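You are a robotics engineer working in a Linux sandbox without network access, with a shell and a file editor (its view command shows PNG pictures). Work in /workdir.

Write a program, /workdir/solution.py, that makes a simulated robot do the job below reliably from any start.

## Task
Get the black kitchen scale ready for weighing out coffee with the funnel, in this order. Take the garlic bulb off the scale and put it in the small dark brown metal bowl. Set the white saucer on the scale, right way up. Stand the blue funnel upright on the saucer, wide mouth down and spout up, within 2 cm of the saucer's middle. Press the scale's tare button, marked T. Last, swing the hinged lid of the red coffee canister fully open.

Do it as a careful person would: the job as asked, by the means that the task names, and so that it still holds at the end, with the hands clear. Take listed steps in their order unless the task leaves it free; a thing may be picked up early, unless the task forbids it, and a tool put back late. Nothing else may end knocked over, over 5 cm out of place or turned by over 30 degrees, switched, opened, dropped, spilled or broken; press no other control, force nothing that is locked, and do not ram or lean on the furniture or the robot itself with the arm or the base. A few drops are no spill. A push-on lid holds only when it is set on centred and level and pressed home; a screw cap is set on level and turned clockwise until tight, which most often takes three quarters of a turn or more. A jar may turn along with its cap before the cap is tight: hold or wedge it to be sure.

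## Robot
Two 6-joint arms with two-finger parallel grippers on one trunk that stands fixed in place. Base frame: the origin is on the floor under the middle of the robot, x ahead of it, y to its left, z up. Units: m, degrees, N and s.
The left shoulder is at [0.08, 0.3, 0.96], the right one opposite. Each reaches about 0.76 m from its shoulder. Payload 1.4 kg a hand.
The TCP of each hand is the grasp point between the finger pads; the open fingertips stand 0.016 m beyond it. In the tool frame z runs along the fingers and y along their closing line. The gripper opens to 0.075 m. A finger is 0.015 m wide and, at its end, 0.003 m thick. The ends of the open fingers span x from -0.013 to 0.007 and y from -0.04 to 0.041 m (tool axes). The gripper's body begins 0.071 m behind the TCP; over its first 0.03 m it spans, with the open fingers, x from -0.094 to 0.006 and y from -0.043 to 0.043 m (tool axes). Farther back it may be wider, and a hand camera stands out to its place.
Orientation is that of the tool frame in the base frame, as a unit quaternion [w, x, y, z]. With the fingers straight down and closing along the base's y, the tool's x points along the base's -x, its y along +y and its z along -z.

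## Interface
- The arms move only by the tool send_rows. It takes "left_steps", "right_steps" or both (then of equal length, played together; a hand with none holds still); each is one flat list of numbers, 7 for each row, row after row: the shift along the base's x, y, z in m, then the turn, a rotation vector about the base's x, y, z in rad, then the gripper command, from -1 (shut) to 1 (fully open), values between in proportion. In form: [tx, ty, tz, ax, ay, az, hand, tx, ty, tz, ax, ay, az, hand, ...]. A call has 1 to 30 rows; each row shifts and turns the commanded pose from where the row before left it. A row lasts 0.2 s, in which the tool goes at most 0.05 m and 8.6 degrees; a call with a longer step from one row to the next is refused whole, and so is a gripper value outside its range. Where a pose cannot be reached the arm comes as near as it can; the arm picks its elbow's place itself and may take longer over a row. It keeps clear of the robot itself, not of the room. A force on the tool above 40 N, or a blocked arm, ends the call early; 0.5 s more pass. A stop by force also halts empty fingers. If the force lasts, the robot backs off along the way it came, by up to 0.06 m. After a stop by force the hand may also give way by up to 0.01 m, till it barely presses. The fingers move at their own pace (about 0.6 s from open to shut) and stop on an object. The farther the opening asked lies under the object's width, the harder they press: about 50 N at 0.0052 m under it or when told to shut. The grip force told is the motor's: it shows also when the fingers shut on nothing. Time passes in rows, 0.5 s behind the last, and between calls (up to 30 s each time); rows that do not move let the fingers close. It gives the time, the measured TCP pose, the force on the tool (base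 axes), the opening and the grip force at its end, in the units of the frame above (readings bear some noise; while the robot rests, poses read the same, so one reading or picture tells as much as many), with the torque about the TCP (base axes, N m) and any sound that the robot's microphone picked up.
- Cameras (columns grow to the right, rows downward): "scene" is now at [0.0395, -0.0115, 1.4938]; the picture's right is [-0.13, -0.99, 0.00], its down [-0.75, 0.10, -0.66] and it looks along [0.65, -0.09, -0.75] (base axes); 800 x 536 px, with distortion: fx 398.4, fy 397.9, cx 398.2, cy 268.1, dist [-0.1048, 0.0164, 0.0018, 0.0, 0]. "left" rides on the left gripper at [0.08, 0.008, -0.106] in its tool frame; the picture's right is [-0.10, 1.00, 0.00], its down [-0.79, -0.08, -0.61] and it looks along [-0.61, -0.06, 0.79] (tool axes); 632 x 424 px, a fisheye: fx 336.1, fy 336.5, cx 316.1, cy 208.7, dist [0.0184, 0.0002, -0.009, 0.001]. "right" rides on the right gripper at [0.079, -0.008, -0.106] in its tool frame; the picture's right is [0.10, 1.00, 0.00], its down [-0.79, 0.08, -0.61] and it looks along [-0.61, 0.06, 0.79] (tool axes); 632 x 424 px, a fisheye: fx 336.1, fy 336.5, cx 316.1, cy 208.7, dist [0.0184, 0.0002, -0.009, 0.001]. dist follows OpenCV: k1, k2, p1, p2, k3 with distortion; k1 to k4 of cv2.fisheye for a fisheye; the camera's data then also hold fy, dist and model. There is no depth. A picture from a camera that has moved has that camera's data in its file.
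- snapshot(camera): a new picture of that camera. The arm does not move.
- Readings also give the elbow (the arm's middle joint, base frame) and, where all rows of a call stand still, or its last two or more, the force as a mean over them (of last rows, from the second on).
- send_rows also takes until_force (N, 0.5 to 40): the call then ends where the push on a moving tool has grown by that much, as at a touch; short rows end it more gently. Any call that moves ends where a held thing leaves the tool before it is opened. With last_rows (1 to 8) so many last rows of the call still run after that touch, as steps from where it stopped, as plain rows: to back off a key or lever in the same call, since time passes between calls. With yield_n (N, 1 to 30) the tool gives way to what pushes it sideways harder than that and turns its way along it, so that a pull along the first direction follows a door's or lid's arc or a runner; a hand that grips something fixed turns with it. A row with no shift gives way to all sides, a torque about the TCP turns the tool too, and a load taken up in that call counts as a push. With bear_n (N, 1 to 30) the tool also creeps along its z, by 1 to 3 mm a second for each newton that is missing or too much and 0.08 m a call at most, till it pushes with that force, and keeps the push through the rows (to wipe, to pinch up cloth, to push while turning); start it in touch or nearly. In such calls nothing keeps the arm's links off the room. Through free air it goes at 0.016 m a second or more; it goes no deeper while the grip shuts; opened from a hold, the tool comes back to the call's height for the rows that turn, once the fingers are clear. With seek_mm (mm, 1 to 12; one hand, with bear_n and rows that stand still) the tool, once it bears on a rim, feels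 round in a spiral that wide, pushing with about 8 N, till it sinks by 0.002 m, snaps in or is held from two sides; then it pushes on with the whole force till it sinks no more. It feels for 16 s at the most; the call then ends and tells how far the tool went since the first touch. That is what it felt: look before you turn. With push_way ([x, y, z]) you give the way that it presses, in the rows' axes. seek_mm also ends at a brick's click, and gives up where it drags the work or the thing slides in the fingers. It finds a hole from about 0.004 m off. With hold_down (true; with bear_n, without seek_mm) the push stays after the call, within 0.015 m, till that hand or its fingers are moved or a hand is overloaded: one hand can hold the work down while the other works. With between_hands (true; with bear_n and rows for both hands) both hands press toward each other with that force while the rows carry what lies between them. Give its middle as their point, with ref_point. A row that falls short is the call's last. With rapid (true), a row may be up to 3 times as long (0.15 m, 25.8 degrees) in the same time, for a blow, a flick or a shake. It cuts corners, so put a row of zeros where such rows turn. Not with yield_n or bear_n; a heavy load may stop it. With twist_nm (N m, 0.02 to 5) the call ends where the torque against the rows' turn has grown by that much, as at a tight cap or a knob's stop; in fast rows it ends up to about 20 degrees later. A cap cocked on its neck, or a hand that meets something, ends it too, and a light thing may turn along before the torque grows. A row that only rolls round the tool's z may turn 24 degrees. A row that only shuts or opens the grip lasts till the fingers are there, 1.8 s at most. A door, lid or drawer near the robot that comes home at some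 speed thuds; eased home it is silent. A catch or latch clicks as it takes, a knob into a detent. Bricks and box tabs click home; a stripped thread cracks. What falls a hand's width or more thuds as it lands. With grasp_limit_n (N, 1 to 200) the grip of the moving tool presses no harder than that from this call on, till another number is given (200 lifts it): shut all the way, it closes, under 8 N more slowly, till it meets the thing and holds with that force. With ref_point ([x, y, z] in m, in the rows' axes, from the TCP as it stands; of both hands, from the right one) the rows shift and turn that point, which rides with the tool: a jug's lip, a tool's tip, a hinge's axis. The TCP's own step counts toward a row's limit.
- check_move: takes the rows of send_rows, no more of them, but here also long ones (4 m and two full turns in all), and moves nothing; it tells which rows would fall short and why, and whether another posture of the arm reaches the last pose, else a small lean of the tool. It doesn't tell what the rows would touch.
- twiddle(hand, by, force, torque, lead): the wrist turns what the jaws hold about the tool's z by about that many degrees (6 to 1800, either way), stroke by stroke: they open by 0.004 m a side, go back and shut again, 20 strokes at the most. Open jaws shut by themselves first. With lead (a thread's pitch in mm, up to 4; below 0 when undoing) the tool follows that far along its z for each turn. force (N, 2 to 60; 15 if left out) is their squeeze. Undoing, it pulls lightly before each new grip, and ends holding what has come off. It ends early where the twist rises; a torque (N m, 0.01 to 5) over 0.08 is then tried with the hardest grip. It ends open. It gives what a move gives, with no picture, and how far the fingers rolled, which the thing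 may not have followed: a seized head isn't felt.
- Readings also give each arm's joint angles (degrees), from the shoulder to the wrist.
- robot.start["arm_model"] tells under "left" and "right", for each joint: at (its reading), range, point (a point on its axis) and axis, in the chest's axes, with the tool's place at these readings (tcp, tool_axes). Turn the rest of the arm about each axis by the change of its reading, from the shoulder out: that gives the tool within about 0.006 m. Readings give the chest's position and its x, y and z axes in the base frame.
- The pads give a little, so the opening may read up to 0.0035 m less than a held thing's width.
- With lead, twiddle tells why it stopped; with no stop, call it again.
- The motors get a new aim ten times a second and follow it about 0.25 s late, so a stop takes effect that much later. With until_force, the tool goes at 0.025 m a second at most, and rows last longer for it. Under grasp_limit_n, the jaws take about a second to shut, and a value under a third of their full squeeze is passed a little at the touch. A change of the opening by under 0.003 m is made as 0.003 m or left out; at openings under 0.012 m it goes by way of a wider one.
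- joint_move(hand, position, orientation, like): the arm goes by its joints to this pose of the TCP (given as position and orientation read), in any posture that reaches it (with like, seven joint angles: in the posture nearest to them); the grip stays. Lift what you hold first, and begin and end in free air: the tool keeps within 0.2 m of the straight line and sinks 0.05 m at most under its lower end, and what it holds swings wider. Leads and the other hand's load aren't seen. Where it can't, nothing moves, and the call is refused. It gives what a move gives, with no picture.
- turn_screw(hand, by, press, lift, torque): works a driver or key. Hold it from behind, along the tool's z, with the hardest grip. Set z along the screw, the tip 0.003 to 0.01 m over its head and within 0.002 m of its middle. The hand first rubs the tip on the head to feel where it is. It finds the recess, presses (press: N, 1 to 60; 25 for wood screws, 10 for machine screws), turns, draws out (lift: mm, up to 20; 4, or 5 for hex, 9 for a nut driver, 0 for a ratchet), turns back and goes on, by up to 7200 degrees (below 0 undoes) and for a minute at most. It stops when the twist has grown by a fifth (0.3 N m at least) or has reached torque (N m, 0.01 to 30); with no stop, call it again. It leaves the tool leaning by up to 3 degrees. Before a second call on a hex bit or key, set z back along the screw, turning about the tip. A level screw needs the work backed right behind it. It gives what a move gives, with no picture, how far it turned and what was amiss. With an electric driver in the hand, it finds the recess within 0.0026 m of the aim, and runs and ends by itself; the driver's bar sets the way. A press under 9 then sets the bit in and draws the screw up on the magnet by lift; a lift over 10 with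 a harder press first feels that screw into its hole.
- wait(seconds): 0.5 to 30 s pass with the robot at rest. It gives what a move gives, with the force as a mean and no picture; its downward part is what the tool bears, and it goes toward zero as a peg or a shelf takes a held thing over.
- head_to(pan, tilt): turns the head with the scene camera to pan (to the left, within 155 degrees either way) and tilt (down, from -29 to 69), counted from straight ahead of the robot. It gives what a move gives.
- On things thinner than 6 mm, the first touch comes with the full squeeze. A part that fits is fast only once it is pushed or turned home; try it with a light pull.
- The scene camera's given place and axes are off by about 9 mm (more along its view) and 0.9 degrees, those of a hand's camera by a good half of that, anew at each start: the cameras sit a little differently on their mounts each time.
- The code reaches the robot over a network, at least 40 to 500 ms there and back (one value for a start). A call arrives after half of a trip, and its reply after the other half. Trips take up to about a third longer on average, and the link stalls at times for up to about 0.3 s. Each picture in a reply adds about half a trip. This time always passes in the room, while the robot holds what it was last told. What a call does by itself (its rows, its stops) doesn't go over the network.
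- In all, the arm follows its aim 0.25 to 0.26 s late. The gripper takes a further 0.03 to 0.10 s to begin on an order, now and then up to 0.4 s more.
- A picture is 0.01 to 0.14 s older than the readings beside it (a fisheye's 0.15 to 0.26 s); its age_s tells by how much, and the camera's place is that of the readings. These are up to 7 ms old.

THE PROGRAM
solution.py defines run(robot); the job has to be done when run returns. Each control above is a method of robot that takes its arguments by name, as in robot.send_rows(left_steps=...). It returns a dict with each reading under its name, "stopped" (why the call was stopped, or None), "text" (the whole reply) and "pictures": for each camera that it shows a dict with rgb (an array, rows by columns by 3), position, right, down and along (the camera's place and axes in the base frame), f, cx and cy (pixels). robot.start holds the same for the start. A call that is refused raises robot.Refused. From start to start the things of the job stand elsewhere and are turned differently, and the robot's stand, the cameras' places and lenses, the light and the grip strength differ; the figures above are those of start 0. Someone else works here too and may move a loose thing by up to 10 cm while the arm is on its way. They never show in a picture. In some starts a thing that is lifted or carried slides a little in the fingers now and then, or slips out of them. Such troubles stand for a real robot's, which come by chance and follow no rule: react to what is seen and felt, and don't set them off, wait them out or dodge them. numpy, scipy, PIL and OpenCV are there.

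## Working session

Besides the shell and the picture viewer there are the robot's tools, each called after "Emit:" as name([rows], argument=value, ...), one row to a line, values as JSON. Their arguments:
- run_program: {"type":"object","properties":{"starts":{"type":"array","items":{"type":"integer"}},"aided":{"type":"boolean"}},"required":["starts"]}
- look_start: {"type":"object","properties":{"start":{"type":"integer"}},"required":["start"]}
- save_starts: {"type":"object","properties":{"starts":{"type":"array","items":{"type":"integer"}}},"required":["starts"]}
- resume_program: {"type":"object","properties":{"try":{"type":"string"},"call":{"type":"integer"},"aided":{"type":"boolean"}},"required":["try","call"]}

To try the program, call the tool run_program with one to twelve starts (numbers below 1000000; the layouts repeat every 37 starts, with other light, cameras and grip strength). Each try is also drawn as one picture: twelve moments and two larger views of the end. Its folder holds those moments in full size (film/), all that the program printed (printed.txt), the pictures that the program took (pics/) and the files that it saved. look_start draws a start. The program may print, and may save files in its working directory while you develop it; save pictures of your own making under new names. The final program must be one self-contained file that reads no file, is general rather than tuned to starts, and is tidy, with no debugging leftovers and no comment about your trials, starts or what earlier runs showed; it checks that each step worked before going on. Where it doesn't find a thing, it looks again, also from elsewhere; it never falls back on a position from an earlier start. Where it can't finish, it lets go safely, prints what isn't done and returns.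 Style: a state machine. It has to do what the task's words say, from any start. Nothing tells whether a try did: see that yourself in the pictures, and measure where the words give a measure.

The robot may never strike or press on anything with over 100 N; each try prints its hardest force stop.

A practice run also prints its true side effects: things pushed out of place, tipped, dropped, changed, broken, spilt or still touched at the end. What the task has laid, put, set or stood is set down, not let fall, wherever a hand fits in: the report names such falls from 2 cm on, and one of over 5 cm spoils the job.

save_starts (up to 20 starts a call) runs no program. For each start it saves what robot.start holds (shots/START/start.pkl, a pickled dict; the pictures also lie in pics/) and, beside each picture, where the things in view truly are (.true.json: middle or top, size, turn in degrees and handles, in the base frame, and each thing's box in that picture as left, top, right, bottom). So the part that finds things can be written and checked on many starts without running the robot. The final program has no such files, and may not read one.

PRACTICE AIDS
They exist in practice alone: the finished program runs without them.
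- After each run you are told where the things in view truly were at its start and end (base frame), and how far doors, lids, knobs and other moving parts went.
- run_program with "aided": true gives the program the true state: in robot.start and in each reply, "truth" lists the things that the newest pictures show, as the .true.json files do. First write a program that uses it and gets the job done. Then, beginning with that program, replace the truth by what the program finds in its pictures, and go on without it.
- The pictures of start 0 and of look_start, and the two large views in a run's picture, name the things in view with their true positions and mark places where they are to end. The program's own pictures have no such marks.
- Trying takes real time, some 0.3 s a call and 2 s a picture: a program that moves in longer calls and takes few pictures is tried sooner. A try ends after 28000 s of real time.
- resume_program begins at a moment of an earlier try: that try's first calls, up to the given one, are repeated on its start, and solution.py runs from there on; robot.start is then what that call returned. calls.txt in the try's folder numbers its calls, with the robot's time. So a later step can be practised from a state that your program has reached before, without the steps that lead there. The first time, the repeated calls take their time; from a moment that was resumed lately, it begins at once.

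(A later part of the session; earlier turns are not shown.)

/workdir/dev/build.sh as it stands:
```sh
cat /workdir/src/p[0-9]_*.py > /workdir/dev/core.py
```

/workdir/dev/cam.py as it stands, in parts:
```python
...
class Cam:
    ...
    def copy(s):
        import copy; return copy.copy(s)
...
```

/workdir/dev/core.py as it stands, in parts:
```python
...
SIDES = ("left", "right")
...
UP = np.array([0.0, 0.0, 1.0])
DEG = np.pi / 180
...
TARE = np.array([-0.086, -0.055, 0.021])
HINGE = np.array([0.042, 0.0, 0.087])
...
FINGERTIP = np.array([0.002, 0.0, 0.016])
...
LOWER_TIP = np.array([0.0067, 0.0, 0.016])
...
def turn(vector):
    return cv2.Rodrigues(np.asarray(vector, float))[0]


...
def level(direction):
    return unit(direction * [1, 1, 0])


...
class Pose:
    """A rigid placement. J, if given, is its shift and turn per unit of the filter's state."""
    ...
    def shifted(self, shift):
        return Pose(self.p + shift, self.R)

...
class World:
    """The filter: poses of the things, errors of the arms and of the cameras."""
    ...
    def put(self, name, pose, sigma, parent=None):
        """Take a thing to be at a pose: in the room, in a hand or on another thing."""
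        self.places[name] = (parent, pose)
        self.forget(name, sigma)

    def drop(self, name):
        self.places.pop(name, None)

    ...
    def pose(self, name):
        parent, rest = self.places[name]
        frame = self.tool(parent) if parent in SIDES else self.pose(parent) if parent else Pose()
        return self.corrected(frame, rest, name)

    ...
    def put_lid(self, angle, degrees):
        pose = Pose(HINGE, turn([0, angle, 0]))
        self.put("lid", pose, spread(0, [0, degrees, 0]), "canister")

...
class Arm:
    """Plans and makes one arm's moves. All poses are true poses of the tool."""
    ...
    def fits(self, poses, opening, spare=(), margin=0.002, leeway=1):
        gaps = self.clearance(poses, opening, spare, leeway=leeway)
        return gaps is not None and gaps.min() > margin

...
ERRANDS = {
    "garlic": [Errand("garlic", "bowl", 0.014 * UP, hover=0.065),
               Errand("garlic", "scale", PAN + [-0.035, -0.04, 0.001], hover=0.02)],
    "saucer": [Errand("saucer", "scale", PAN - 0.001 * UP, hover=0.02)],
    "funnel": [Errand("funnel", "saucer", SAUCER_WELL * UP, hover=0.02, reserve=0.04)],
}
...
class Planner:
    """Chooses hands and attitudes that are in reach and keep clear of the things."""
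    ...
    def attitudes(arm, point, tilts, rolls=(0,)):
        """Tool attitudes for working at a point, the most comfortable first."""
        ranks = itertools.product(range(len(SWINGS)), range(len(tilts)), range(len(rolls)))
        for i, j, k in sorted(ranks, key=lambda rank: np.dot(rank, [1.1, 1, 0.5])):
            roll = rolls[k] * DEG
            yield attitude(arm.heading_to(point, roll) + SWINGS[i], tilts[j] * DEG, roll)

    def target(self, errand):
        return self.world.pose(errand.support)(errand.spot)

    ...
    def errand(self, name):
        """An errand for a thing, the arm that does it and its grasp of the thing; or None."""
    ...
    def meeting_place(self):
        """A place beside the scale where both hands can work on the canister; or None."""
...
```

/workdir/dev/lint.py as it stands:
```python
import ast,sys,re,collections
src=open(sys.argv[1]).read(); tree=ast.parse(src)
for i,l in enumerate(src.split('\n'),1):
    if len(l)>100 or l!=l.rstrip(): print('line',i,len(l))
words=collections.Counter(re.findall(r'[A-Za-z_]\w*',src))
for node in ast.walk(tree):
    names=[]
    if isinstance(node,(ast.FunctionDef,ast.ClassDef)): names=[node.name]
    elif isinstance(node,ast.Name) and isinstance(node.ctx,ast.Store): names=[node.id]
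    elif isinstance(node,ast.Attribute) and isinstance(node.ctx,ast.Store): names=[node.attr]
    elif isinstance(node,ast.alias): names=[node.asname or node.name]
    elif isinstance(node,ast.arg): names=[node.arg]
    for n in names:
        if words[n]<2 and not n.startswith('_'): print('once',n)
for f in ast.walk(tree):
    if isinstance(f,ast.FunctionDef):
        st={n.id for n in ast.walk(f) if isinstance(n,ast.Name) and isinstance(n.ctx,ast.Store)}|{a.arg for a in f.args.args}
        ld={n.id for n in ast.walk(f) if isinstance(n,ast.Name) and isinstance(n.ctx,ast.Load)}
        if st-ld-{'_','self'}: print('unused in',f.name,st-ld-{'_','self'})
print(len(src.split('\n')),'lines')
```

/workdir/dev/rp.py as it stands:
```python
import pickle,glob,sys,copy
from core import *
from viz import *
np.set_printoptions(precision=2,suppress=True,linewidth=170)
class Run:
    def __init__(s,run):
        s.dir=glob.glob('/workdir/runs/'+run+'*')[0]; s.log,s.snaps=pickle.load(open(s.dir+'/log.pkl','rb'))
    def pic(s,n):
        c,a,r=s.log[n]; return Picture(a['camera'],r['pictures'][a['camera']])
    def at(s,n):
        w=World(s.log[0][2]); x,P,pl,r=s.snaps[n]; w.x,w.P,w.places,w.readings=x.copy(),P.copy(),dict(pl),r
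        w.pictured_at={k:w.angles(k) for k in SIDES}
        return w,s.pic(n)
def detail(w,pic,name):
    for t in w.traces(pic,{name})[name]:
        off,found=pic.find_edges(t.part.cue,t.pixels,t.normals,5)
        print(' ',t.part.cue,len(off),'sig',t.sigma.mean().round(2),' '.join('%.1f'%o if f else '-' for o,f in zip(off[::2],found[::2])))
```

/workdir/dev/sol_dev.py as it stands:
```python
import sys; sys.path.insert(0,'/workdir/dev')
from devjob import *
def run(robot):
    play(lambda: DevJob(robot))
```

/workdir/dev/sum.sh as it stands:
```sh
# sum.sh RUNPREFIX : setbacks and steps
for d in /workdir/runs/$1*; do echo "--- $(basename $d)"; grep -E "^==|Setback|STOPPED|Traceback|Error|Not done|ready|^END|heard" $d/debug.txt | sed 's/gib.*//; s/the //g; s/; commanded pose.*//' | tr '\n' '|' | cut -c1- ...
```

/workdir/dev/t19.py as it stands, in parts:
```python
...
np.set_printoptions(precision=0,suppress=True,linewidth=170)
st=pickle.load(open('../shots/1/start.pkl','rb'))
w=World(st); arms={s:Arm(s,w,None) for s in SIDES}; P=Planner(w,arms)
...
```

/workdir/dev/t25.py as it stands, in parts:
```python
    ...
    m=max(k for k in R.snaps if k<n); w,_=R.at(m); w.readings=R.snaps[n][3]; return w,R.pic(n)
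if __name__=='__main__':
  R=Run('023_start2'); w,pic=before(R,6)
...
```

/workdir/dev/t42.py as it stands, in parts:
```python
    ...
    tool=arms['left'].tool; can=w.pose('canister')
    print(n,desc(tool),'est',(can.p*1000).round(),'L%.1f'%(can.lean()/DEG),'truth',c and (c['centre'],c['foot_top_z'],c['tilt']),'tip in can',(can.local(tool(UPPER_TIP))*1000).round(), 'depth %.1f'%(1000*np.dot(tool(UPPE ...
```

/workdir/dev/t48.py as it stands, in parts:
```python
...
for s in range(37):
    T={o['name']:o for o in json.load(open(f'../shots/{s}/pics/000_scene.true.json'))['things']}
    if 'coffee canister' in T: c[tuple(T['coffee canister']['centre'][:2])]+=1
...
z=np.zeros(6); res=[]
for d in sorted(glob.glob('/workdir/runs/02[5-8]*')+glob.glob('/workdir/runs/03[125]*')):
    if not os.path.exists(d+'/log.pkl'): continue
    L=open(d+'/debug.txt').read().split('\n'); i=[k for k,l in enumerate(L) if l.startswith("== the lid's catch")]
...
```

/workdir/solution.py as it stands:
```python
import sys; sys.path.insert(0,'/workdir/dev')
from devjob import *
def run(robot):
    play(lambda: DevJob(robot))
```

```bash
cd /workdir/dev && sed -i "s#s.dir=glob.glob('/workdir/runs/'+run+'\*')\[0\]#s.dir=sorted(glob.glob('/workdir/runs/'+run+'*'))[0]#" rp.py && python3 t48.py | tail -3 | cut -c1-400; python3 lint.py core.py; cmp ../solution.py sol_dev.py && echo devwrapper
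```

```text
43 Counter({5: 20, 6: 19, 4: 2, 3: 1, 7: 1})
[(3, 'start1011', [59, 60, 61], True), (4, 'start17', [57, 58, 59, 60], True), (4, 'start30', [58, 59, 60, 61], True), (5, 'start1', [57, 58, 59, 60, 61], True), (5, 'start10', [57, 58, 59, 60, 61], True), (5, 'start103', [57, 58, 59, 60, 61], True), (5, 'start109', [57, 58, 59, 60, 61], True), (5, 'start125', [57, 58, 59, 60, 61], True)]
[]
unused in outline {'_step'}
1677 lines
devwrapper
```

Emit:
run_program(starts=[1011,1048,1070,1055,1024,1025], aided=true)

```text
start 1011: the program ran to its end; ended at 496 s after 336 calls; force stops 0; side effects: none; picture: runs/036_start1011/film.png
truly, at the start (base frame, m): garlic middle [0.607, -0.035, 0.936], turned 151.0 degrees; copper bowl middle [0.534, -0.271, 0.93], turned -89.0 degrees; saucer middle [0.531, 0.236, 0.911], turned -61.0 degrees; kitchen scale pan top [0.648, 0.0, 0.918], turned -90.0 degrees; funnel middle [0.715, -0.206, 0.962], turned -90.0 degrees; kitchen scale tare button middle [0.544, -0.055, 0.919], slid to -0.0 (shut 0.0, open 0.002); coffee canister lid middle [0.708, 0.2, 0.989], turned to -0.0 degrees (shut 0.0, open 105.0); silicone pot grip middle [0.4, -0.542, 1.051], turned -90.0 degrees; front right gas knob middle [0.61, 0.55, 0.919], turned to 0.0 degrees (shut 0.0, open 180.0); coffee canister middle [0.71, 0.2, 0.942], turned -90.0 degrees; back right gas knob middle [0.61, 0.613, 0.919], turned to 0.0 degrees (shut 0.0, open 180.0); kitchen scale middle [0.63, 0.0, 0.909], turned -90.0 degrees; matches box middle [0.73, -0.34, 0.915], turned -90.0 degrees; utensil unit top drawer middle [0.694, -0.215, 0.719], slid to 0.0 (shut 0.0, open 0.43); back middle gas knob middle [0.61, 0.675, 0.919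], turned to 0.0 degrees (shut 0.0, open 180.0); printed tea towel middle [0.4, -0.732, 0.968], its own corners [[0.39, -0.674, 0.824], [0.395, -0.783, 0.823], [0.403, -0.786, 0.862], [0.409, -0.675, 0.859]], 6% lying open
truly, at the end (base frame, m): garlic middle [0.526, -0.269, 0.924], turned 134.0 degrees; copper bowl middle [0.534, -0.271, 0.93], turned -88.0 degrees; saucer middle [0.648, -0.004, 0.929], turned -77.0 degrees; funnel middle [0.653, -0.014, 1.0], turned -63.0 degrees; kitchen scale tare button middle [0.544, -0.055, 0.919], slid to -0.0 (shut 0.0, open 0.002); coffee canister lid middle [0.763, 0.191, 1.03], turned to 105.0 degrees (shut 0.0, open 105.0); silicone pot grip middle [0.4, -0.542, 1.051], turned -90.0 degrees; silicone pot grip middle [0.4, -0.626, 1.051], turned -90.0 degrees; oven function knob middle [0.441, -0.577, 1.18], turned to 0.0 degrees (shut 0.0, open 120.0)
truly, parts that move: kitchen scale tare button slides from 0 (shut) to 2 (open) mm: -0 at the start, -0 to 2 on the way, -0 at the end; coffee canister lid turns from 0 (shut) to 105 (open) degrees: -0 at the start, -0 to 105 on the way, 105 at the end; front right gas knob turns from 0 (shut) to 180 (open) degrees: 0 at the start, 0 to 0 on the way, 0 at the end; back right gas knob turns from 0 (shut) to 180 (open) degrees: 0 at the start, 0 to 0 on the way, 0 at the end; utensil unit top drawer slides from 0 (shut) to 430 (open) mm: 0 at the start, 0 to 0 on the way, 0 at the end; back middle gas knob turns from 0 (shut) to 180 (open) degrees: 0 at the start, 0 to 0 on the way, 0 at the end; oven function knob turns from 0 (shut) to 120 (open) degrees: 0 at the start, 0 to 0 on the way, 0 at the end; kettle whistle turns from 0 (shut) to 70 (open) degrees: -0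 at the start, -0 to -0 on the way, -0 at the end

start 1048: the program ran to its end; ended at 589 s after 340 calls; force stops 0; side effects: none; picture: runs/036_start1048/film.png
truly, at the start (base frame, m): garlic middle [0.607, -0.035, 0.936], turned 151.0 degrees; copper bowl middle [0.534, -0.271, 0.93], turned -89.0 degrees; saucer middle [0.531, 0.236, 0.911], turned -61.0 degrees; kitchen scale pan top [0.648, 0.0, 0.918], turned -90.0 degrees; funnel middle [0.715, -0.206, 0.962], turned -90.0 degrees; kitchen scale tare button middle [0.544, -0.055, 0.919], slid to -0.0 (shut 0.0, open 0.002); coffee canister lid middle [0.708, 0.2, 0.989], turned to -0.0 degrees (shut 0.0, open 105.0); silicone pot grip middle [0.4, -0.542, 1.051], turned -90.0 degrees; front right gas knob middle [0.61, 0.55, 0.919], turned to 0.0 degrees (shut 0.0, open 180.0); coffee canister middle [0.71, 0.2, 0.942], turned -90.0 degrees; back right gas knob middle [0.61, 0.613, 0.919], turned to 0.0 degrees (shut 0.0, open 180.0); kitchen scale middle [0.63, 0.0, 0.909], turned -90.0 degrees; silicone pot grip middle [0.4, -0.626, 1.051], turned -90.0 degrees; matches box middle [0.73, -0.34, 0.915], turned -90.0 degrees; oven function knob middle [0.441, -0.577, 1.18], turned to 0.0 degrees (shut 0.0, open 120.0); utensil unit top drawer middle [0.694, -0.215, 0.719], slid to 0.0 (shut 0.0, open 0.43)
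truly, at the end (base frame, m): garlic middle [0.526, -0.267, 0.924], turned 128.0 degrees; copper bowl middle [0.533, -0.271, 0.93], turned -88.0 degrees; saucer middle [0.648, -0.005, 0.929], turned -70.0 degrees; funnel middle [0.652, -0.012, 1.001], turned -62.0 degrees; kitchen scale tare button middle [0.544, -0.055, 0.919], slid to -0.0 (shut 0.0, open 0.002); coffee canister lid middle [0.763, 0.197, 1.03], turned to 105.0 degrees (shut 0.0, open 105.0); silicone pot grip middle [0.4, -0.542, 1.051], turned -90.0 degrees; silicone pot grip middle [0.4, -0.626, 1.051], turned -90.0 degrees; oven function knob middle [0.441, -0.577, 1.18], turned to 0.0 degrees (shut 0.0, open 120.0)
truly, parts that move: kitchen scale tare button slides from 0 (shut) to 2 (open) mm: -0 at the start, -0 to 2 on the way, -0 at the end; coffee canister lid turns from 0 (shut) to 105 (open) degrees: -0 at the start, -0 to 105 on the way, 105 at the end; front right gas knob turns from 0 (shut) to 180 (open) degrees: 0 at the start, 0 to 0 on the way, 0 at the end; back right gas knob turns from 0 (shut) to 180 (open) degrees: 0 at the start, 0 to 0 on the way, 0 at the end; oven function knob turns from 0 (shut) to 120 (open) degrees: 0 at the start, 0 to 0 on the way, 0 at the end; utensil unit top drawer slides from 0 (shut) to 430 (open) mm: 0 at the start, 0 to 0 on the way, 0 at the end; kettle whistle turns from 0 (shut) to 70 (open) degrees: -0 at the start, -0 to -0 on the way, -0 at the end

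start 1070: the program ran to its end; ended at 566 s after 354 calls; force stops 0; side effects: none; picture: runs/036_start1070/film.png
truly, at the start (base frame, m): garlic middle [0.579, -0.007, 0.936], turned -141.0 degrees; copper bowl middle [0.549, -0.215, 0.93], turned -94.0 degrees; saucer middle [0.561, 0.247, 0.911], turned 79.0 degrees; kitchen scale pan top [0.648, 0.0, 0.918], turned -90.0 degrees; funnel middle [0.721, -0.18, 0.962], turned -90.0 degrees; kitchen scale tare button middle [0.544, -0.055, 0.919], slid to -0.0 (shut 0.0, open 0.002); coffee canister lid middle [0.708, 0.2, 0.989], turned to -0.0 degrees (shut 0.0, open 105.0); silicone pot grip middle [0.4, -0.542, 1.051], turned -90.0 degrees; front right gas knob middle [0.61, 0.55, 0.919], turned to 0.0 degrees (shut 0.0, open 180.0); matches box middle [0.73, -0.34, 0.915], turned -90.0 degrees; coffee canister middle [0.71, 0.2, 0.942], turned -90.0 degrees; utensil unit top drawer middle [0.694, -0.215, 0.719], slid to 0.0 (shut 0.0, open 0.43); silicone pot grip middle [0.4, -0.626, 1.051], turned -90.0 degrees; kitchen scale middle [0.63, 0.0, 0.909], turned -90.0 degrees; back right gas knob middle [0.61, 0.613, 0.919], turned to 0.0 degrees (shut 0.0, open 180.0); oven function knob middle [0.441, -0.577, 1.18], turned to 0.0 degrees (shut 0.0, open 120.0)
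truly, at the end (base frame, m): garlic middle [0.541, -0.221, 0.924], turned -163.0 degrees; copper bowl middle [0.549, -0.216, 0.93], turned -95.0 degrees; saucer middle [0.647, -0.004, 0.929], turned 60.0 degrees; funnel middle [0.655, -0.012, 1.0], turned -55.0 degrees; kitchen scale tare button middle [0.544, -0.055, 0.919], slid to -0.0 (shut 0.0, open 0.002); coffee canister lid middle [0.769, 0.195, 1.03], turned to 105.0 degrees (shut 0.0, open 105.0); silicone pot grip middle [0.4, -0.542, 1.051], turned -90.0 degrees; silicone pot grip middle [0.4, -0.626, 1.051], turned -90.0 degrees; oven function knob middle [0.441, -0.577, 1.18], turned to 0.0 degrees (shut 0.0, open 120.0)
truly, parts that move: kitchen scale tare button slides from 0 (shut) to 2 (open) mm: -0 at the start, -0 to 2 on the way, -0 at the end; coffee canister lid turns from 0 (shut) to 105 (open) degrees: -0 at the start, -0 to 105 on the way, 105 at the end; front right gas knob turns from 0 (shut) to 180 (open) degrees: 0 at the start, 0 to 0 on the way, 0 at the end; utensil unit top drawer slides from 0 (shut) to 430 (open) mm: 0 at the start, 0 to 0 on the way, 0 at the end; back right gas knob turns from 0 (shut) to 180 (open) degrees: 0 at the start, 0 to 0 on the way, 0 at the end; oven function knob turns from 0 (shut) to 120 (open) degrees: 0 at the start, 0 to 0 on the way, 0 at the end; utensil unit second drawer slides from 0 (shut) to 430 (open) mm: 0 at the start, 0 to 0 on the way, 0 at the end; back middle gas knob turns from 0 (shut) to 180 (open) degrees: 0 at the start, 0 to 0 on the way, 0 at the end

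start 1055: the program ran to its end; ended at 549 s after 368 calls; force stops 0; side effects: none; picture: runs/036_start1055/film.png
truly, at the start (base frame, m): garlic middle [0.668, 0.102, 0.936], turned -90.0 degrees; copper bowl middle [0.518, -0.175, 0.93], turned 140.0 degrees; saucer middle [0.547, 0.33, 0.911], turned -84.0 degrees; kitchen scale pan top [0.648, 0.05, 0.918], turned -90.0 degrees; funnel middle [0.662, -0.175, 0.962], turned -90.0 degrees; kitchen scale tare button middle [0.544, -0.005, 0.919], slid to -0.0 (shut 0.0, open 0.002); coffee canister lid middle [0.708, 0.25, 0.989], turned to -0.0 degrees (shut 0.0, open 105.0); coffee canister middle [0.71, 0.25, 0.942], turned -90.0 degrees; matches box middle [0.73, -0.29, 0.915], turned -90.0 degrees; kitchen scale middle [0.63, 0.05, 0.909], turned -90.0 degrees; utensil unit top drawer middle [0.694, -0.165, 0.719], slid to 0.0 (shut 0.0, open 0.43); front right gas knob middle [0.61, 0.6, 0.919], turned to 0.0 degrees (shut 0.0, open 180.0); oven door middle [0.458, -0.697, 0.888], turned to -0.0 degrees (shut 0.0, open 88.0); back right gas knob middle [0.61, 0.663, 0.919], turned to 0.0 degrees (shut 0.0, open 180.0)
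truly, at the end (base frame, m): garlic middle [0.514, -0.181, 0.924], turned -116.0 degrees; copper bowl middle [0.517, -0.176, 0.93], turned 140.0 degrees; saucer middle [0.648, 0.046, 0.929], turned -109.0 degrees; funnel middle [0.646, 0.037, 1.001], turned -92.0 degrees; kitchen scale tare button middle [0.544, -0.005, 0.919], slid to -0.0 (shut 0.0, open 0.002); coffee canister lid middle [0.766, 0.247, 1.03], turned to 105.0 degrees (shut 0.0, open 105.0); silicone pot grip middle [0.4, -0.492, 1.051], turned -90.0 degrees; silicone pot grip middle [0.4, -0.575, 1.051], turned -90.0 degrees; oven function knob middle [0.441, -0.527, 1.18], turned to 0.0 degrees (shut 0.0, open 120.0); printed tea towel middle [0.4, -0.682, 0.968], its own corners [[0.39, -0.624, 0.824], [0.395, -0.733, 0.823], [0.403, -0.736, 0.862], [0.409, -0.625, 0.859]], 6% lying open
truly, parts that move: kitchen scale tare button slides from 0 (shut) to 2 (open) mm: -0 at the start, -0 to 2 on the way, -0 at the end; coffee canister lid turns from 0 (shut) to 105 (open) degrees: -0 at the start, -0 to 105 on the way, 105 at the end; utensil unit top drawer slides from 0 (shut) to 430 (open) mm: 0 at the start, 0 to 0 on the way, 0 at the end; front right gas knob turns from 0 (shut) to 180 (open) degrees: 0 at the start, 0 to 0 on the way, 0 at the end; oven door turns from 0 (shut) to 88 (open) degrees: -0 at the start, -0 to -0 on the way, -0 at the end; back right gas knob turns from 0 (shut) to 180 (open) degrees: 0 at the start, 0 to 0 on the way, 0 at the end; oven function knob turns from 0 (shut) to 120 (open) degrees: 0 at the start, 0 to 0 on the way, 0 at the end; back middle gas knob turns from 0 (shut) to 180 (open) degrees: 0 at the start, 0 to 0 on the way, 0 at the end

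start 1024: the program ran to its end; ended at 597 s after 335 calls; force stops 0; side effects: none; picture: runs/036_start1024/film.png
truly, at the start (base frame, m): garlic middle [0.536, -0.003, 0.936], turned 115.0 degrees; copper bowl middle [0.451, -0.288, 0.93], turned 104.0 degrees; saucer middle [0.475, 0.199, 0.911], turned -87.0 degrees; kitchen scale pan top [0.598, -0.05, 0.918], turned -90.0 degrees; funnel middle [0.65, -0.229, 0.962], turned -90.0 degrees; kitchen scale tare button middle [0.494, -0.105, 0.919], slid to -0.0 (shut 0.0, open 0.002); coffee canister lid middle [0.658, 0.15, 0.989], turned to -0.0 degrees (shut 0.0, open 105.0); front right gas knob middle [0.56, 0.5, 0.919], turned to 0.0 degrees (shut 0.0, open 180.0); kitchen scale middle [0.58, -0.05, 0.909], turned -90.0 degrees; back right gas knob middle [0.56, 0.563, 0.919], turned to 0.0 degrees (shut 0.0, open 180.0); utensil unit top drawer middle [0.644, -0.265, 0.719], slid to 0.0 (shut 0.0, open 0.43); coffee canister middle [0.66, 0.15, 0.942], turned -90.0 degrees; silicone pot grip middle [0.35, -0.592, 1.051], turned -90.0 degrees; matches box middle [0.68, -0.39, 0.915], turned -90.0 degrees; back middle gas knob middle [0.56, 0.625, 0.919], turned to 0.0 degrees (shut 0.0, open 180.0)
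truly, at the end (base frame, m): garlic middle [0.448, -0.283, 0.924], turned 83.0 degrees; copper bowl middle [0.451, -0.288, 0.93], turned 104.0 degrees; saucer middle [0.596, -0.055, 0.929], turned -103.0 degrees; funnel middle [0.603, -0.062, 1.002], turned -74.0 degrees; kitchen scale tare button middle [0.494, -0.105, 0.919], slid to -0.0 (shut 0.0, open 0.002); coffee canister lid middle [0.718, 0.151, 1.03], turned to 105.0 degrees (shut 0.0, open 105.0); silicone pot grip middle [0.35, -0.592, 1.051], turned -90.0 degrees; oven function knob middle [0.391, -0.628, 1.18], turned to 0.0 degrees (shut 0.0, open 120.0); silicone pot grip middle [0.35, -0.676, 1.051], turned -90.0 degrees; front right gas knob middle [0.56, 0.5, 0.919], turned to 0.0 degrees (shut 0.0, open 180.0); back right gas knob middle [0.56, 0.563, 0.919], turned to 0.0 degrees (shut 0.0, open 180.0); kitchen scale middle [0.58, -0.05, 0.909], turned -90.0 degrees
truly, parts that move: kitchen scale tare button slides from 0 (shut) to 2 (open) mm: -0 at the start, -0 to 2 on the way, -0 at the end; coffee canister lid turns from 0 (shut) to 105 (open) degrees: -0 at the start, -0 to 105 on the way, 105 at the end; front right gas knob turns from 0 (shut) to 180 (open) degrees: 0 at the start, 0 to 0 on the way, 0 at the end; back right gas knob turns from 0 (shut) to 180 (open) degrees: 0 at the start, 0 to 0 on the way, 0 at the end; utensil unit top drawer slides from 0 (shut) to 430 (open) mm: 0 at the start, 0 to 0 on the way, 0 at the end; back middle gas knob turns from 0 (shut) to 180 (open) degrees: 0 at the start, 0 to 0 on the way, 0 at the end; oven function knob turns from 0 (shut) to 120 (open) degrees: 0 at the start, 0 to 0 on the way, 0 at the end; utensil unit second drawer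 slides from 0 (shut) to 430 (open) mm: 0 at the start, 0 to 0 on the way, 0 at the end

start 1025: the program ran to its end; ended at 467 s after 326 calls; force stops 0; side effects: none; picture: runs/036_start1025/film.png
truly, at the start (base frame, m): garlic middle [0.657, -0.016, 0.936], turned 102.0 degrees; copper bowl middle [0.493, -0.327, 0.93], turned 59.0 degrees; saucer middle [0.47, 0.255, 0.911], turned -54.0 degrees; kitchen scale pan top [0.598, 0.0, 0.918], turned -90.0 degrees; funnel middle [0.662, -0.173, 0.962], turned -90.0 degrees; kitchen scale tare button middle [0.494, -0.055, 0.919], slid to -0.0 (shut 0.0, open 0.002); coffee canister lid middle [0.658, 0.2, 0.989], turned to -0.0 degrees (shut 0.0, open 105.0); silicone pot grip middle [0.35, -0.542, 1.051], turned -90.0 degrees; front right gas knob middle [0.56, 0.55, 0.919], turned to 0.0 degrees (shut 0.0, open 180.0); coffee canister middle [0.66, 0.2, 0.942], turned -90.0 degrees; silicone pot grip middle [0.35, -0.626, 1.051], turned -90.0 degrees; matches box middle [0.68, -0.34, 0.915], turned -90.0 degrees; utensil unit top drawer middle [0.644, -0.215, 0.719], slid to 0.0 (shut 0.0, open 0.43); back right gas knob middle [0.56, 0.613, 0.919], turned to 0.0 degrees (shut 0.0, open 180.0); kitchen scale middle [0.58, 0.0, 0.909], turned -90.0 degrees; oven function knob middle [0.391, -0.577, 1.18], turned to 0.0 degrees (shut 0.0, open 120.0)
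truly, at the end (base frame, m): garlic middle [0.492, -0.323, 0.924], turned 79.0 degrees; copper bowl middle [0.493, -0.327, 0.93], turned 60.0 degrees; saucer middle [0.598, -0.003, 0.929], turned -72.0 degrees; funnel middle [0.601, -0.013, 1.001], turned -75.0 degrees; kitchen scale tare button middle [0.494, -0.055, 0.919], slid to -0.0 (shut 0.0, open 0.002); coffee canister lid middle [0.718, 0.198, 1.03], turned to 105.0 degrees (shut 0.0, open 105.0); silicone pot grip middle [0.35, -0.542, 1.051], turned -90.0 degrees; oven function knob middle [0.391, -0.577, 1.18], turned to 0.0 degrees (shut 0.0, open 120.0); silicone pot grip middle [0.35, -0.626, 1.051], turned -90.0 degrees; front right gas knob middle [0.56, 0.55, 0.919], turned to 0.0 degrees (shut 0.0, open 180.0); strainer middle [0.6, -0.423, 1.291], turned -90.0 degrees
truly, parts that move: kitchen scale tare button slides from 0 (shut) to 2 (open) mm: -0 at the start, -0 to 2 on the way, -0 at the end; coffee canister lid turns from 0 (shut) to 105 (open) degrees: -0 at the start, -0 to 105 on the way, 105 at the end; front right gas knob turns from 0 (shut) to 180 (open) degrees: 0 at the start, 0 to 0 on the way, 0 at the end; utensil unit top drawer slides from 0 (shut) to 430 (open) mm: 0 at the start, 0 to 0 on the way, 0 at the end; back right gas knob turns from 0 (shut) to 180 (open) degrees: 0 at the start, 0 to 0 on the way, 0 at the end; oven function knob turns from 0 (shut) to 120 (open) degrees: 0 at the start, 0 to 0 on the way, 0 at the end; back middle gas knob turns from 0 (shut) to 180 (open) degrees: 0 at the start, 0 to 0 on the way, 0 at the end; kettle whistle turns from 0 (shut) to 70 (open) degrees: -0 at the start, -0 to -0 on the way, -0 at the end
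```

```bash
cd /workdir && sh dev/sum.sh 036 400 | grep -o -E "^---.*|Setback[^|]*|END[^|]*" | tr '\n' ' '; echo; nproc; cd dev; cat > t49.py <<'E'
import os
os.environ['OMP_NUM_THREADS']=os.environ['OPENBLAS_NUM_THREADS']='1'
import pickle,json,core,time,sys,glob,collections,multiprocessing as mp
from core import *
st=pickle.load(open('../shots/1/start.pkl','rb'))
N={'canister':'coffee canister','funnel':'funnel','scale':'kitchen scale','saucer':'saucer','bowl':'copper bowl','garlic':'garlic'}
z=np.zeros(6)
if not os.path.exists('errs.pkl'):
    E=[];L={}
    for d in sorted(glob.glob('/workdir/runs/02[5-8]*')+glob.glob('/workdir/runs/03[1256]*')):
        if not os.path.exists(d+'/log.pkl'): continue
        log,snaps=pickle.load(open(d+'/log.pkl','rb')); x,P,pl,r=snaps[max(snaps)]
        w=World(log[0][2]); w.x,w.P,w.places,w.readings=x,P,pl,r
        t=log[0][2]['truth']; t=t['things'] if isinstance(t,dict) else t; T={o['name']:o for o in t}
        if all(n in T for n in N.values()): L[int(d.split('start')[1])%37]=T
        g=(w.pose('scale').p-T['kitchen scale']['centre'])*[1,1,0] if 'kitchen scale' in T else np.zeros(3)
        E.append((os.path.basename(d),x,g))
    for s in range(37):
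        T={o['name']:o for o in json.load(open(f'../shots/{s}/pics/000_scene.true.json'))['things']}
        if all(n in T for n in N.values()): L[s]=T
    pickle.dump((E,L),open('errs.pkl','wb'))
E,L=pickle.load(open('errs.pkl','rb'))
def setup(s,e):
    name,x,g=E[e]; w=World(st); w.x=x.copy(); arms={k:Arm(k,w,None) for k in SIDES}; T=L[s]
    for n in N:
        t=T[N[n]]; c=np.array(t['centre'][:2])
        if n=='funnel': c=c-0.01*np.array([np.cos(t['yaw']*DEG),np.sin(t['yaw']*DEG)])
        w.put(n,Pose(np.r_[c,t['foot_top_z'][0]]+g),z)
    w.put_lid(0,0); return w,arms,Planner(w,arms)
def one(a):
    s,e=a; w,arms,P=setup(s,e); bad=[]
    for n in ('garlic','saucer','funnel'):
        for k in range(3):
            r=P.errand(n)
            if r is None or k==2: bad.append(n); w.put(n,Pose(P.target(ERRANDS[n][0])),z); break
            w.put(n,Pose(P.target(r[0])),z)
            if r[0] is ERRANDS[n][0]: break
    w.drop('garlic'); arm=arms['right']; sc=w.pose('scale')
    if not any(arm.fits([Pose(sc(TARE)-R@LOWER_TIP+h*UP,R) for h in (.004,.04)],0) for R in P.attitudes(arm,sc(TARE),(25,30,35,40,45))): bad.append('tare')
    if P.meeting_place() is None: bad.append('meet')
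    arm=arms['left']; w.put_lid(24*DEG,0)
    def ul(R,angle): return Pose(w.pose('canister')(HINGE+turn([0,angle,0])@[-0.068,0,-0.006])-R@FINGERTIP,R)
    if not any(arm.fits([ul(R,20*DEG).shifted(-.09*level(R[:,2])),ul(R,20*DEG),ul(R,110*DEG)],0,['canister']) for R in P.attitudes(arm,w.pose('lid').p,(85,80,75,70),(90,-90))): bad.append('swing')
    return s,e,bad
if __name__=='__main__':
    print(len(E),len(L))
    with mp.Pool() as p: res=p.map(one,[(s,e) for s in L for e in range(len(E))],8)
    c=collections.defaultdict(list)
    for s,e,bad in res:
        for b in bad: c[b,s].append(e)
    print(len(res),sum(bool(r[2]) for r in res)); print(dict(c))
E
time timeout 570 python3 t49.py
```

```text
--- 036_start1011 END 336 495.9 --- 036_start1024 END 335 595.7 --- 036_start1025 END 326 467.0 --- 036_start1048 Setback: saucer is not where it was. END 340 588.2 --- 036_start1055 END 368 548.4 --- 036_start1070 Setback: left arm was stopped: stopped in row 13 (left hand): held thing left tool 
2
56 37
real	9m30.020s
user	0m1.578s
sys	0m1.918s
```

```bash
cd /workdir/dev; pkill -f t49.py; grep -E "^==|Setback|END" ../runs/036_start1070/debug.txt | cut -c1-100 | tr '\n' '|'; echo; python3 - <<'E'
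import time,t49
for s in (0,12,19):
    t=time.time(); print(t49.one((s,3)),round(time.time()-t,1))
E
```

```text
== the garlic in the bowl gib False zero False|== the saucer on the scale gib True zero True|== the funnel on the saucer gib True zero False|== the scale tared gib True zero False|== the lid's catch undone gib True zero True|Setback: the left arm was stopped: stopped in row 13 (left hand): the held thing left the tool; the |== the lid's catch undone gib True zero True|== the lid's catch undone gib True zero True|== the canister back in its place gib True zero True|== the lid fully open gib True zero True|END 354 565.5|
(0, 3, []) 5.6
(12, 3, []) 1.5
(19, 3, []) 13.4
```

```bash
cd /workdir/dev; python3 - <<'E'
s=open('t49.py').read()
s=s.replace("[(s,e) for s in L for e in range(len(E))],8)","[(s,e) for s in L for e in range(len(E)) if (e+s)%7==0 or L[s]['kitchen scale']['centre'][0]>0.6 and (e+s)%2==0],4)")
open('t49.py','w').write(s)
E
nohup python3 t49.py > t49.out 2>&1 &
cd ..; grep -n -B9 -A26 "Setback" runs/036_start1070/debug.txt | cut -c1-150
```

```text
146- #176 look left  can+(-1 1 -0)y-1/1 lid+0/-0 
147- #177 t279 l -> (681 195 952) h21 t61 r0  err [-0.  0. -1.] 0.2deg lead [ 0. -3. -6.] w75.0
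148- #178 t282 l -> (705 204 949) h21 t61 r0  err [-2. -3.  1.] 0.6deg lead [ 2.  0. -7.] w75.0
149- #179 grip 0.074 5.9 0.0745 0.0
150- #180 grip 0.0738 31.2 0.0745 0.1
151- #182 look left  can+(-2 3 -0)y0/0 lidX0/-0 
152- #182 search_lid False 0.3s 
153- #183 STOPPED stopped in row 13 (left hand): the held thing left the tool; the commanded pose is now the measured one
154- #183 t292 l -> (533 175 957) h-29 t61 r0 via1 err [44.  9. -6.] 13.1deg lead [0. 0. 0.] w20.7
155:Setback: the left arm was stopped: stopped in row 13 (left hand): the held thing left the tool; the commanded pose is now the measured one.
156- #185 look left  can+(-37 6 4)L4/0y-37/-14 fun+(4 -2 5)L4/4 
157- #186 grip 0.075 0.2 0.0745 0.0
158- #187 t299 l -> (540 195 966) h-15 t60 r1  err [ 3. -1.  1.] 0.3deg lead [-4.  1. -1.] w75.0
159- #189 look left  can+(-2 2 -1)y-15/-14 sca+(0 0 -0) fun+(4 -2 5)L4/4 bow+(1 0 1) lid+0/-0 
160- #190 t305 l -> (230 300 1050) h0 t22 r0 via1 err [-0. -1. -2.] 0.4deg lead [0. 1. 2.] w75.0
161- #193 look scene  can+(-1 1 -1)y-14/-14 sca+ sau+(1 1 -1) fun+(4 -2 5)L4/4 bow+(1 -0 1) lid+0/-0 
162-== the lid's catch undone gib True zero True
163- #194 look left  can+(-1 2 -0)y-15/-14 sca+ sau+(1 1 -1) bow+(1 -0 1) lid+0/-0 
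164- #195 t313 l -> (528 175 959) h-3 t61 r0 via1 err [-3.  4. -0.] 0.4deg lead [ 3. -4.  0.] w75.0
165- #197 look left  can+(-1 1 -0)y-15/-14 scaX(0 0 -0) fun+(4 -2 5)L4/4 lid+0/-0 
166- #198 t317 l -> (548 174 957) h-3 t61 r0  err [ 0. -2.  2.] 0.4deg lead [ 3. -2. -2.] w75.0
167- #200 look left  can+(-1 1 -0)y-17/-14 scaX(0 0 -0) fun+(4 -2 5)L4/4 lid+0/-0 
168- #201 t322 l -> (585 174 952) h-4 t61 r0  err [-0. -2.  2.] 0.7deg lead [ 3.  0. -4.] w75.0
169- #202 t323 l -> (585 174 952) h-4 t61 r0  err [1. 0. 0.] 0.2deg lead [ 2. -0. -4.] w75.0
170- #203 t324 l -> (586 168 952) h6 t61 r0  err [1. 2. 0.] 0.6deg lead [ 0. -2. -5.] w75.0
171- #204 t325 l -> (586 168 952) h6 t61 r0  err [ 1.  0. -0.] 0.2deg lead [-1. -2. -5.] w75.0
172- #206 look left  can+(-1 0 -1)y-15/-14 sca+(0 0 -0) fun+(4 -2 5)L4/4 lid+0/-0 
173- #207 t330 l -> (612 170 949) h7 t61 r0  err [-2. -1.  0.] 0.7deg lead [ 1. -0. -5.] w75.0
174- #208 grip 0.0745 5.7 0.0745 0.1
175- #209 grip 0.074 30.6 0.0745 0.1
176- #211 look left  can+(-1 0 -1)y-14/-16 fun+(4 -2 5)L4/4 lid+0/-0 
177- #212 t338 l -> (524 178 957) h-28 t61 r1 via1 err [ 5. -0. -7.] 0.9deg lead [-4. -0.  2.] w74.0
178- #214 look left  can+(-2 2 0)y-50/-51 fun+(4 -2 5)L4/4 bow+(1 0 1) lidX0/-0 
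179- #215 t342 l -> (526 177 952) h-27 t61 r1  err [-1.  2. -2.] 0.6deg lead [-3. -2.  4.] w74.0
180- #217 look left  can+(-2 0 0)y-50/-51 fun+(4 -2 5)L4/4 bow+(1 0 1) lidX0/-0 
181- #218 grip 0.075 0.0 0.0745 0.0
```

```bash
cd /workdir && sh dev/build.sh && cp dev/core.py solution.py && cp solution.py dev/sol_v2.py
```

```text
(no output)
```

Emit:
run_program(starts=[1023,1026,1027,1028,1029,1030,1031,1032,1033,1034,1035,1036])

```text
start 1023: the program ran to its end; ended at 493 s after 399 calls; force stops 0; side effects: none; picture: runs/037_start1023/film.png
truly, at the start (base frame, m): garlic middle [0.627, -0.001, 0.936], turned -128.0 degrees; copper bowl middle [0.479, -0.214, 0.93], turned 80.0 degrees; saucer middle [0.487, 0.289, 0.911], turned 141.0 degrees; kitchen scale pan top [0.598, 0.05, 0.918], turned -90.0 degrees; funnel middle [0.673, -0.142, 0.962], turned -90.0 degrees; kitchen scale tare button middle [0.494, -0.005, 0.919], slid to -0.0 (shut 0.0, open 0.002); coffee canister lid middle [0.658, 0.25, 0.989], turned to -0.0 degrees (shut 0.0, open 105.0); silicone pot grip middle [0.35, -0.492, 1.051], turned -90.0 degrees; silicone pot grip middle [0.35, -0.575, 1.051], turned -90.0 degrees; coffee canister middle [0.66, 0.25, 0.942], turned -90.0 degrees; kitchen scale middle [0.58, 0.05, 0.909], turned -90.0 degrees; matches box middle [0.68, -0.29, 0.915], turned -90.0 degrees; oven function knob middle [0.391, -0.527, 1.18], turned to 0.0 degrees (shut 0.0, open 120.0); printed tea towel middle [0.35, -0.682, 0.968], its own corners [[0.34, -0.624, 0.824], [0.345, -0.733, 0.823], [0.353, -0.736, 0.862], [0.359, -0.625, 0.859]], 6% lying open; front right gas knob middle [0.56, 0.6, 0.919], turned to 0.0 degrees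 (shut 0.0, open 180.0); utensil unit top drawer middle [0.644, -0.165, 0.719], slid to 0.0 (shut 0.0, open 0.43)
truly, at the end (base frame, m): garlic middle [0.476, -0.213, 0.923], turned -153.0 degrees; copper bowl middle [0.478, -0.214, 0.93], turned 80.0 degrees; saucer middle [0.598, 0.045, 0.929], turned 120.0 degrees; kitchen scale pan top [0.598, 0.05, 0.918], turned -90.0 degrees; funnel middle [0.602, 0.037, 1.001], turned -64.0 degrees; kitchen scale tare button middle [0.494, -0.005, 0.919], slid to -0.0 (shut 0.0, open 0.002); coffee canister lid middle [0.715, 0.247, 1.03], turned to 105.0 degrees (shut 0.0, open 105.0); silicone pot grip middle [0.35, -0.492, 1.051], turned -90.0 degrees; silicone pot grip middle [0.35, -0.575, 1.051], turned -90.0 degrees; oven function knob middle [0.391, -0.527, 1.18], turned to 0.0 degrees (shut 0.0, open 120.0); printed tea towel middle [0.35, -0.682, 0.968], its own corners [[0.34, -0.624, 0.824], [0.345, -0.733, 0.823], [0.353, -0.736, 0.862], [0.359, -0.625, 0.859]], 6% lying open; strainer middle [0.6, -0.373, 1.291], turned -90.0 degrees; coffee canister middle [0.66, 0.25, 0.942], turned -93.0 degrees
truly, parts that move: kitchen scale tare button slides from 0 (shut) to 2 (open) mm: -0 at the start, -0 to 2 on the way, -0 at the end; coffee canister lid turns from 0 (shut) to 105 (open) degrees: -0 at the start, -0 to 105 on the way, 105 at the end; oven function knob turns from 0 (shut) to 120 (open) degrees: 0 at the start, 0 to 0 on the way, 0 at the end; front right gas knob turns from 0 (shut) to 180 (open) degrees: 0 at the start, 0 to 0 on the way, 0 at the end; utensil unit top drawer slides from 0 (shut) to 430 (open) mm: 0 at the start, 0 to 0 on the way, 0 at the end; oven door turns from 0 (shut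) to 88 (open) degrees: -0 at the start, -0 to -0 on the way, -0 at the end; back right gas knob turns from 0 (shut) to 180 (open) degrees: 0 at the start, 0 to 0 on the way, 0 at the end; kettle whistle turns from 0 (shut) to 70 (open) degrees: -0 at the start, -0 to -0 on the way, -0 at the end
Setback: the garlic is not where it was.
Setback: the right arm was stopped: stopped in row 4 (right hand): the held thing left the tool; the commanded pose is now the measured one.
Setback: the right arm was stopped: stopped in row 4 (right hand): the held thing left the tool; the commanded pose is now the measured one.
The scale is ready and the canister is open.

start 1026: the program ran to its end; ended at 684 s after 412 calls; force stops 0; side effects: none; picture: runs/037_start1026/film.png
truly, at the start (base frame, m): garlic middle [0.609, 0.064, 0.936], turned 98.0 degrees; copper bowl middle [0.463, -0.162, 0.93], turned -79.0 degrees; saucer middle [0.469, 0.21, 0.911], turned -53.0 degrees; kitchen scale pan top [0.598, 0.0, 0.918], turned -90.0 degrees; funnel middle [0.676, -0.181, 0.962], turned -90.0 degrees; kitchen scale tare button middle [0.494, -0.055, 0.919], slid to -0.0 (shut 0.0, open 0.002); coffee canister lid middle [0.658, 0.2, 0.989], turned to -0.0 degrees (shut 0.0, open 105.0); silicone pot grip middle [0.35, -0.542, 1.051], turned -90.0 degrees; front right gas knob middle [0.56, 0.55, 0.919], turned to 0.0 degrees (shut 0.0, open 180.0); coffee canister middle [0.66, 0.2, 0.942], turned -90.0 degrees; matches box middle [0.68, -0.34, 0.915], turned -90.0 degrees; utensil unit top drawer middle [0.644, -0.215, 0.719], slid to 0.0 (shut 0.0, open 0.43); back right gas knob middle [0.56, 0.613, 0.919], turned to 0.0 degrees (shut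 0.0, open 180.0); kitchen scale middle [0.58, 0.0, 0.909], turned -90.0 degrees
truly, at the end (base frame, m): garlic middle [0.462, -0.159, 0.923], turned 67.0 degrees; copper bowl middle [0.463, -0.162, 0.93], turned -79.0 degrees; saucer middle [0.596, -0.003, 0.929], turned -65.0 degrees; funnel middle [0.601, -0.014, 1.0], turned -74.0 degrees; kitchen scale tare button middle [0.494, -0.055, 0.919], slid to -0.0 (shut 0.0, open 0.002); coffee canister lid middle [0.714, 0.195, 1.03], turned to 105.0 degrees (shut 0.0, open 105.0); silicone pot grip middle [0.35, -0.542, 1.051], turned -90.0 degrees; silicone pot grip middle [0.35, -0.626, 1.051], turned -90.0 degrees; oven function knob middle [0.391, -0.577, 1.18], turned to 0.0 degrees (shut 0.0, open 120.0); front right gas knob middle [0.56, 0.55, 0.919], turned to 0.0 degrees (shut 0.0, open 180.0); strainer middle [0.6, -0.423, 1.291], turned -90.0 degrees
truly, parts that move: kitchen scale tare button slides from 0 (shut) to 2 (open) mm: -0 at the start, -0 to 2 on the way, -0 at the end; coffee canister lid turns from 0 (shut) to 105 (open) degrees: -0 at the start, -0 to 105 on the way, 105 at the end; front right gas knob turns from 0 (shut) to 180 (open) degrees: 0 at the start, 0 to 0 on the way, 0 at the end; utensil unit top drawer slides from 0 (shut) to 430 (open) mm: 0 at the start, 0 to 0 on the way, 0 at the end; back right gas knob turns from 0 (shut) to 180 (open) degrees: 0 at the start, 0 to 0 on the way, 0 at the end; oven function knob turns from 0 (shut) to 120 (open) degrees: 0 at the start, 0 to 0 on the way, 0 at the end; kettle whistle turns from 0 (shut) to 70 (open) degrees: -0 at the start, -0 to -0 on the way, -0 at the end; back middle gas knob turns from 0 (shut) to 180 (open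) degrees: 0 at the start, 0 to 0 on the way, 0 at the end
Setback: the right arm was stopped: stopped in row 4 (right hand): the held thing left the tool; the commanded pose is now the measured one.
The scale is ready and the canister is open.

start 1027: the program ran to its end; ended at 447 s after 343 calls; force stops 0; side effects: none; picture: runs/037_start1027/film.png
truly, at the start (base frame, m): garlic middle [0.663, -0.084, 0.936], turned -150.0 degrees; copper bowl middle [0.448, -0.246, 0.93], turned -92.0 degrees; saucer middle [0.476, 0.131, 0.911], turned 102.0 degrees; kitchen scale pan top [0.598, -0.05, 0.918], turned -90.0 degrees; funnel middle [0.578, -0.231, 0.962], turned -90.0 degrees; kitchen scale tare button middle [0.494, -0.105, 0.919], slid to -0.0 (shut 0.0, open 0.002); coffee canister lid middle [0.658, 0.15, 0.989], turned to -0.0 degrees (shut 0.0, open 105.0); front right gas knob middle [0.56, 0.5, 0.919], turned to 0.0 degrees (shut 0.0, open 180.0); kitchen scale middle [0.58, -0.05, 0.909], turned -90.0 degrees; back right gas knob middle [0.56, 0.563, 0.919], turned to 0.0 degrees (shut 0.0, open 180.0); utensil unit top drawer middle [0.644, -0.265, 0.719], slid to 0.0 (shut 0.0, open 0.43); coffee canister middle [0.66, 0.15, 0.942], turned -90.0 degrees; silicone pot grip middle [0.35, -0.592, 1.051], turned -90.0 degrees; matches box middle [0.68, -0.39, 0.915], turned -90.0 degrees; back middle gas knob middle [0.56, 0.625, 0.919], turned to 0.0 degrees (shut 0.0, open 180.0)
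truly, at the end (base frame, m): garlic middle [0.476, -0.302, 0.924], turned -171.0 degrees; copper bowl middle [0.487, -0.297, 0.93], turned -92.0 degrees; saucer middle [0.595, -0.052, 0.929], turned 93.0 degrees; funnel middle [0.599, -0.063, 1.0], turned -74.0 degrees; kitchen scale tare button middle [0.494, -0.105, 0.919], slid to -0.0 (shut 0.0, open 0.002); coffee canister lid middle [0.715, 0.144, 1.03], turned to 105.0 degrees (shut 0.0, open 105.0); silicone pot grip middle [0.35, -0.592, 1.051], turned -90.0 degrees; oven function knob middle [0.391, -0.628, 1.18], turned to 0.0 degrees (shut 0.0, open 120.0); silicone pot grip middle [0.35, -0.676, 1.051], turned -90.0 degrees; front right gas knob middle [0.56, 0.5, 0.919], turned to 0.0 degrees (shut 0.0, open 180.0); back right gas knob middle [0.56, 0.563, 0.919], turned to 0.0 degrees (shut 0.0, open 180.0)
truly, parts that move: kitchen scale tare button slides from 0 (shut) to 2 (open) mm: -0 at the start, -0 to 2 on the way, -0 at the end; coffee canister lid turns from 0 (shut) to 105 (open) degrees: -0 at the start, -0 to 105 on the way, 105 at the end; front right gas knob turns from 0 (shut) to 180 (open) degrees: 0 at the start, 0 to 0 on the way, 0 at the end; back right gas knob turns from 0 (shut) to 180 (open) degrees: 0 at the start, 0 to 0 on the way, 0 at the end; utensil unit top drawer slides from 0 (shut) to 430 (open) mm: 0 at the start, 0 to 0 on the way, 0 at the end; back middle gas knob turns from 0 (shut) to 180 (open) degrees: 0 at the start, 0 to 0 on the way, 0 at the end; oven function knob turns from 0 (shut) to 120 (open) degrees: 0 at the start, 0 to 0 on the way, 0 at the end; kettle whistle turns from 0 (shut) to 70 (open) degrees: -0 at the start, -0 to -0 on the way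, -0 at the end
Setback: the bowl is not where it was.
The scale is ready and the canister is open.

start 1028: the program ran to its end; ended at 501 s after 371 calls; force stops 0; side effects: none; picture: runs/037_start1028/film.png
truly, at the start (base frame, m): garlic middle [0.61, 0.11, 0.936], turned 107.0 degrees; copper bowl middle [0.45, -0.166, 0.93], turned 59.0 degrees; saucer middle [0.513, 0.246, 0.911], turned 4.0 degrees; kitchen scale pan top [0.598, 0.05, 0.918], turned -90.0 degrees; funnel middle [0.604, -0.145, 0.962], turned -90.0 degrees; kitchen scale tare button middle [0.494, -0.005, 0.919], slid to -0.0 (shut 0.0, open 0.002); coffee canister lid middle [0.658, 0.25, 0.989], turned to -0.0 degrees (shut 0.0, open 105.0); silicone pot grip middle [0.35, -0.492, 1.051], turned -90.0 degrees; coffee canister middle [0.66, 0.25, 0.942], turned -90.0 degrees; kitchen scale middle [0.58, 0.05, 0.909], turned -90.0 degrees; matches box middle [0.68, -0.29, 0.915], turned -90.0 degrees; printed tea towel middle [0.35, -0.682, 0.968], its own corners [[0.34, -0.624, 0.824], [0.345, -0.733, 0.823], [0.353, -0.736, 0.862], [0.359, -0.625, 0.859]], 6% lying open; front right gas knob middle [0.56, 0.6, 0.919], turned to 0.0 degrees (shut 0.0, open 180.0); utensil unit top drawer middle [0.644, -0.165, 0.719], slid to 0.0 (shut 0.0, open 0.43); oven door middle [0.408, -0.697, 0.888], turned to -0.0 degrees (shut 0.0, open 88.0); back right gas knob middle [0.56, 0.663, 0.919], turned to 0.0 degrees (shut 0.0, open 180.0)
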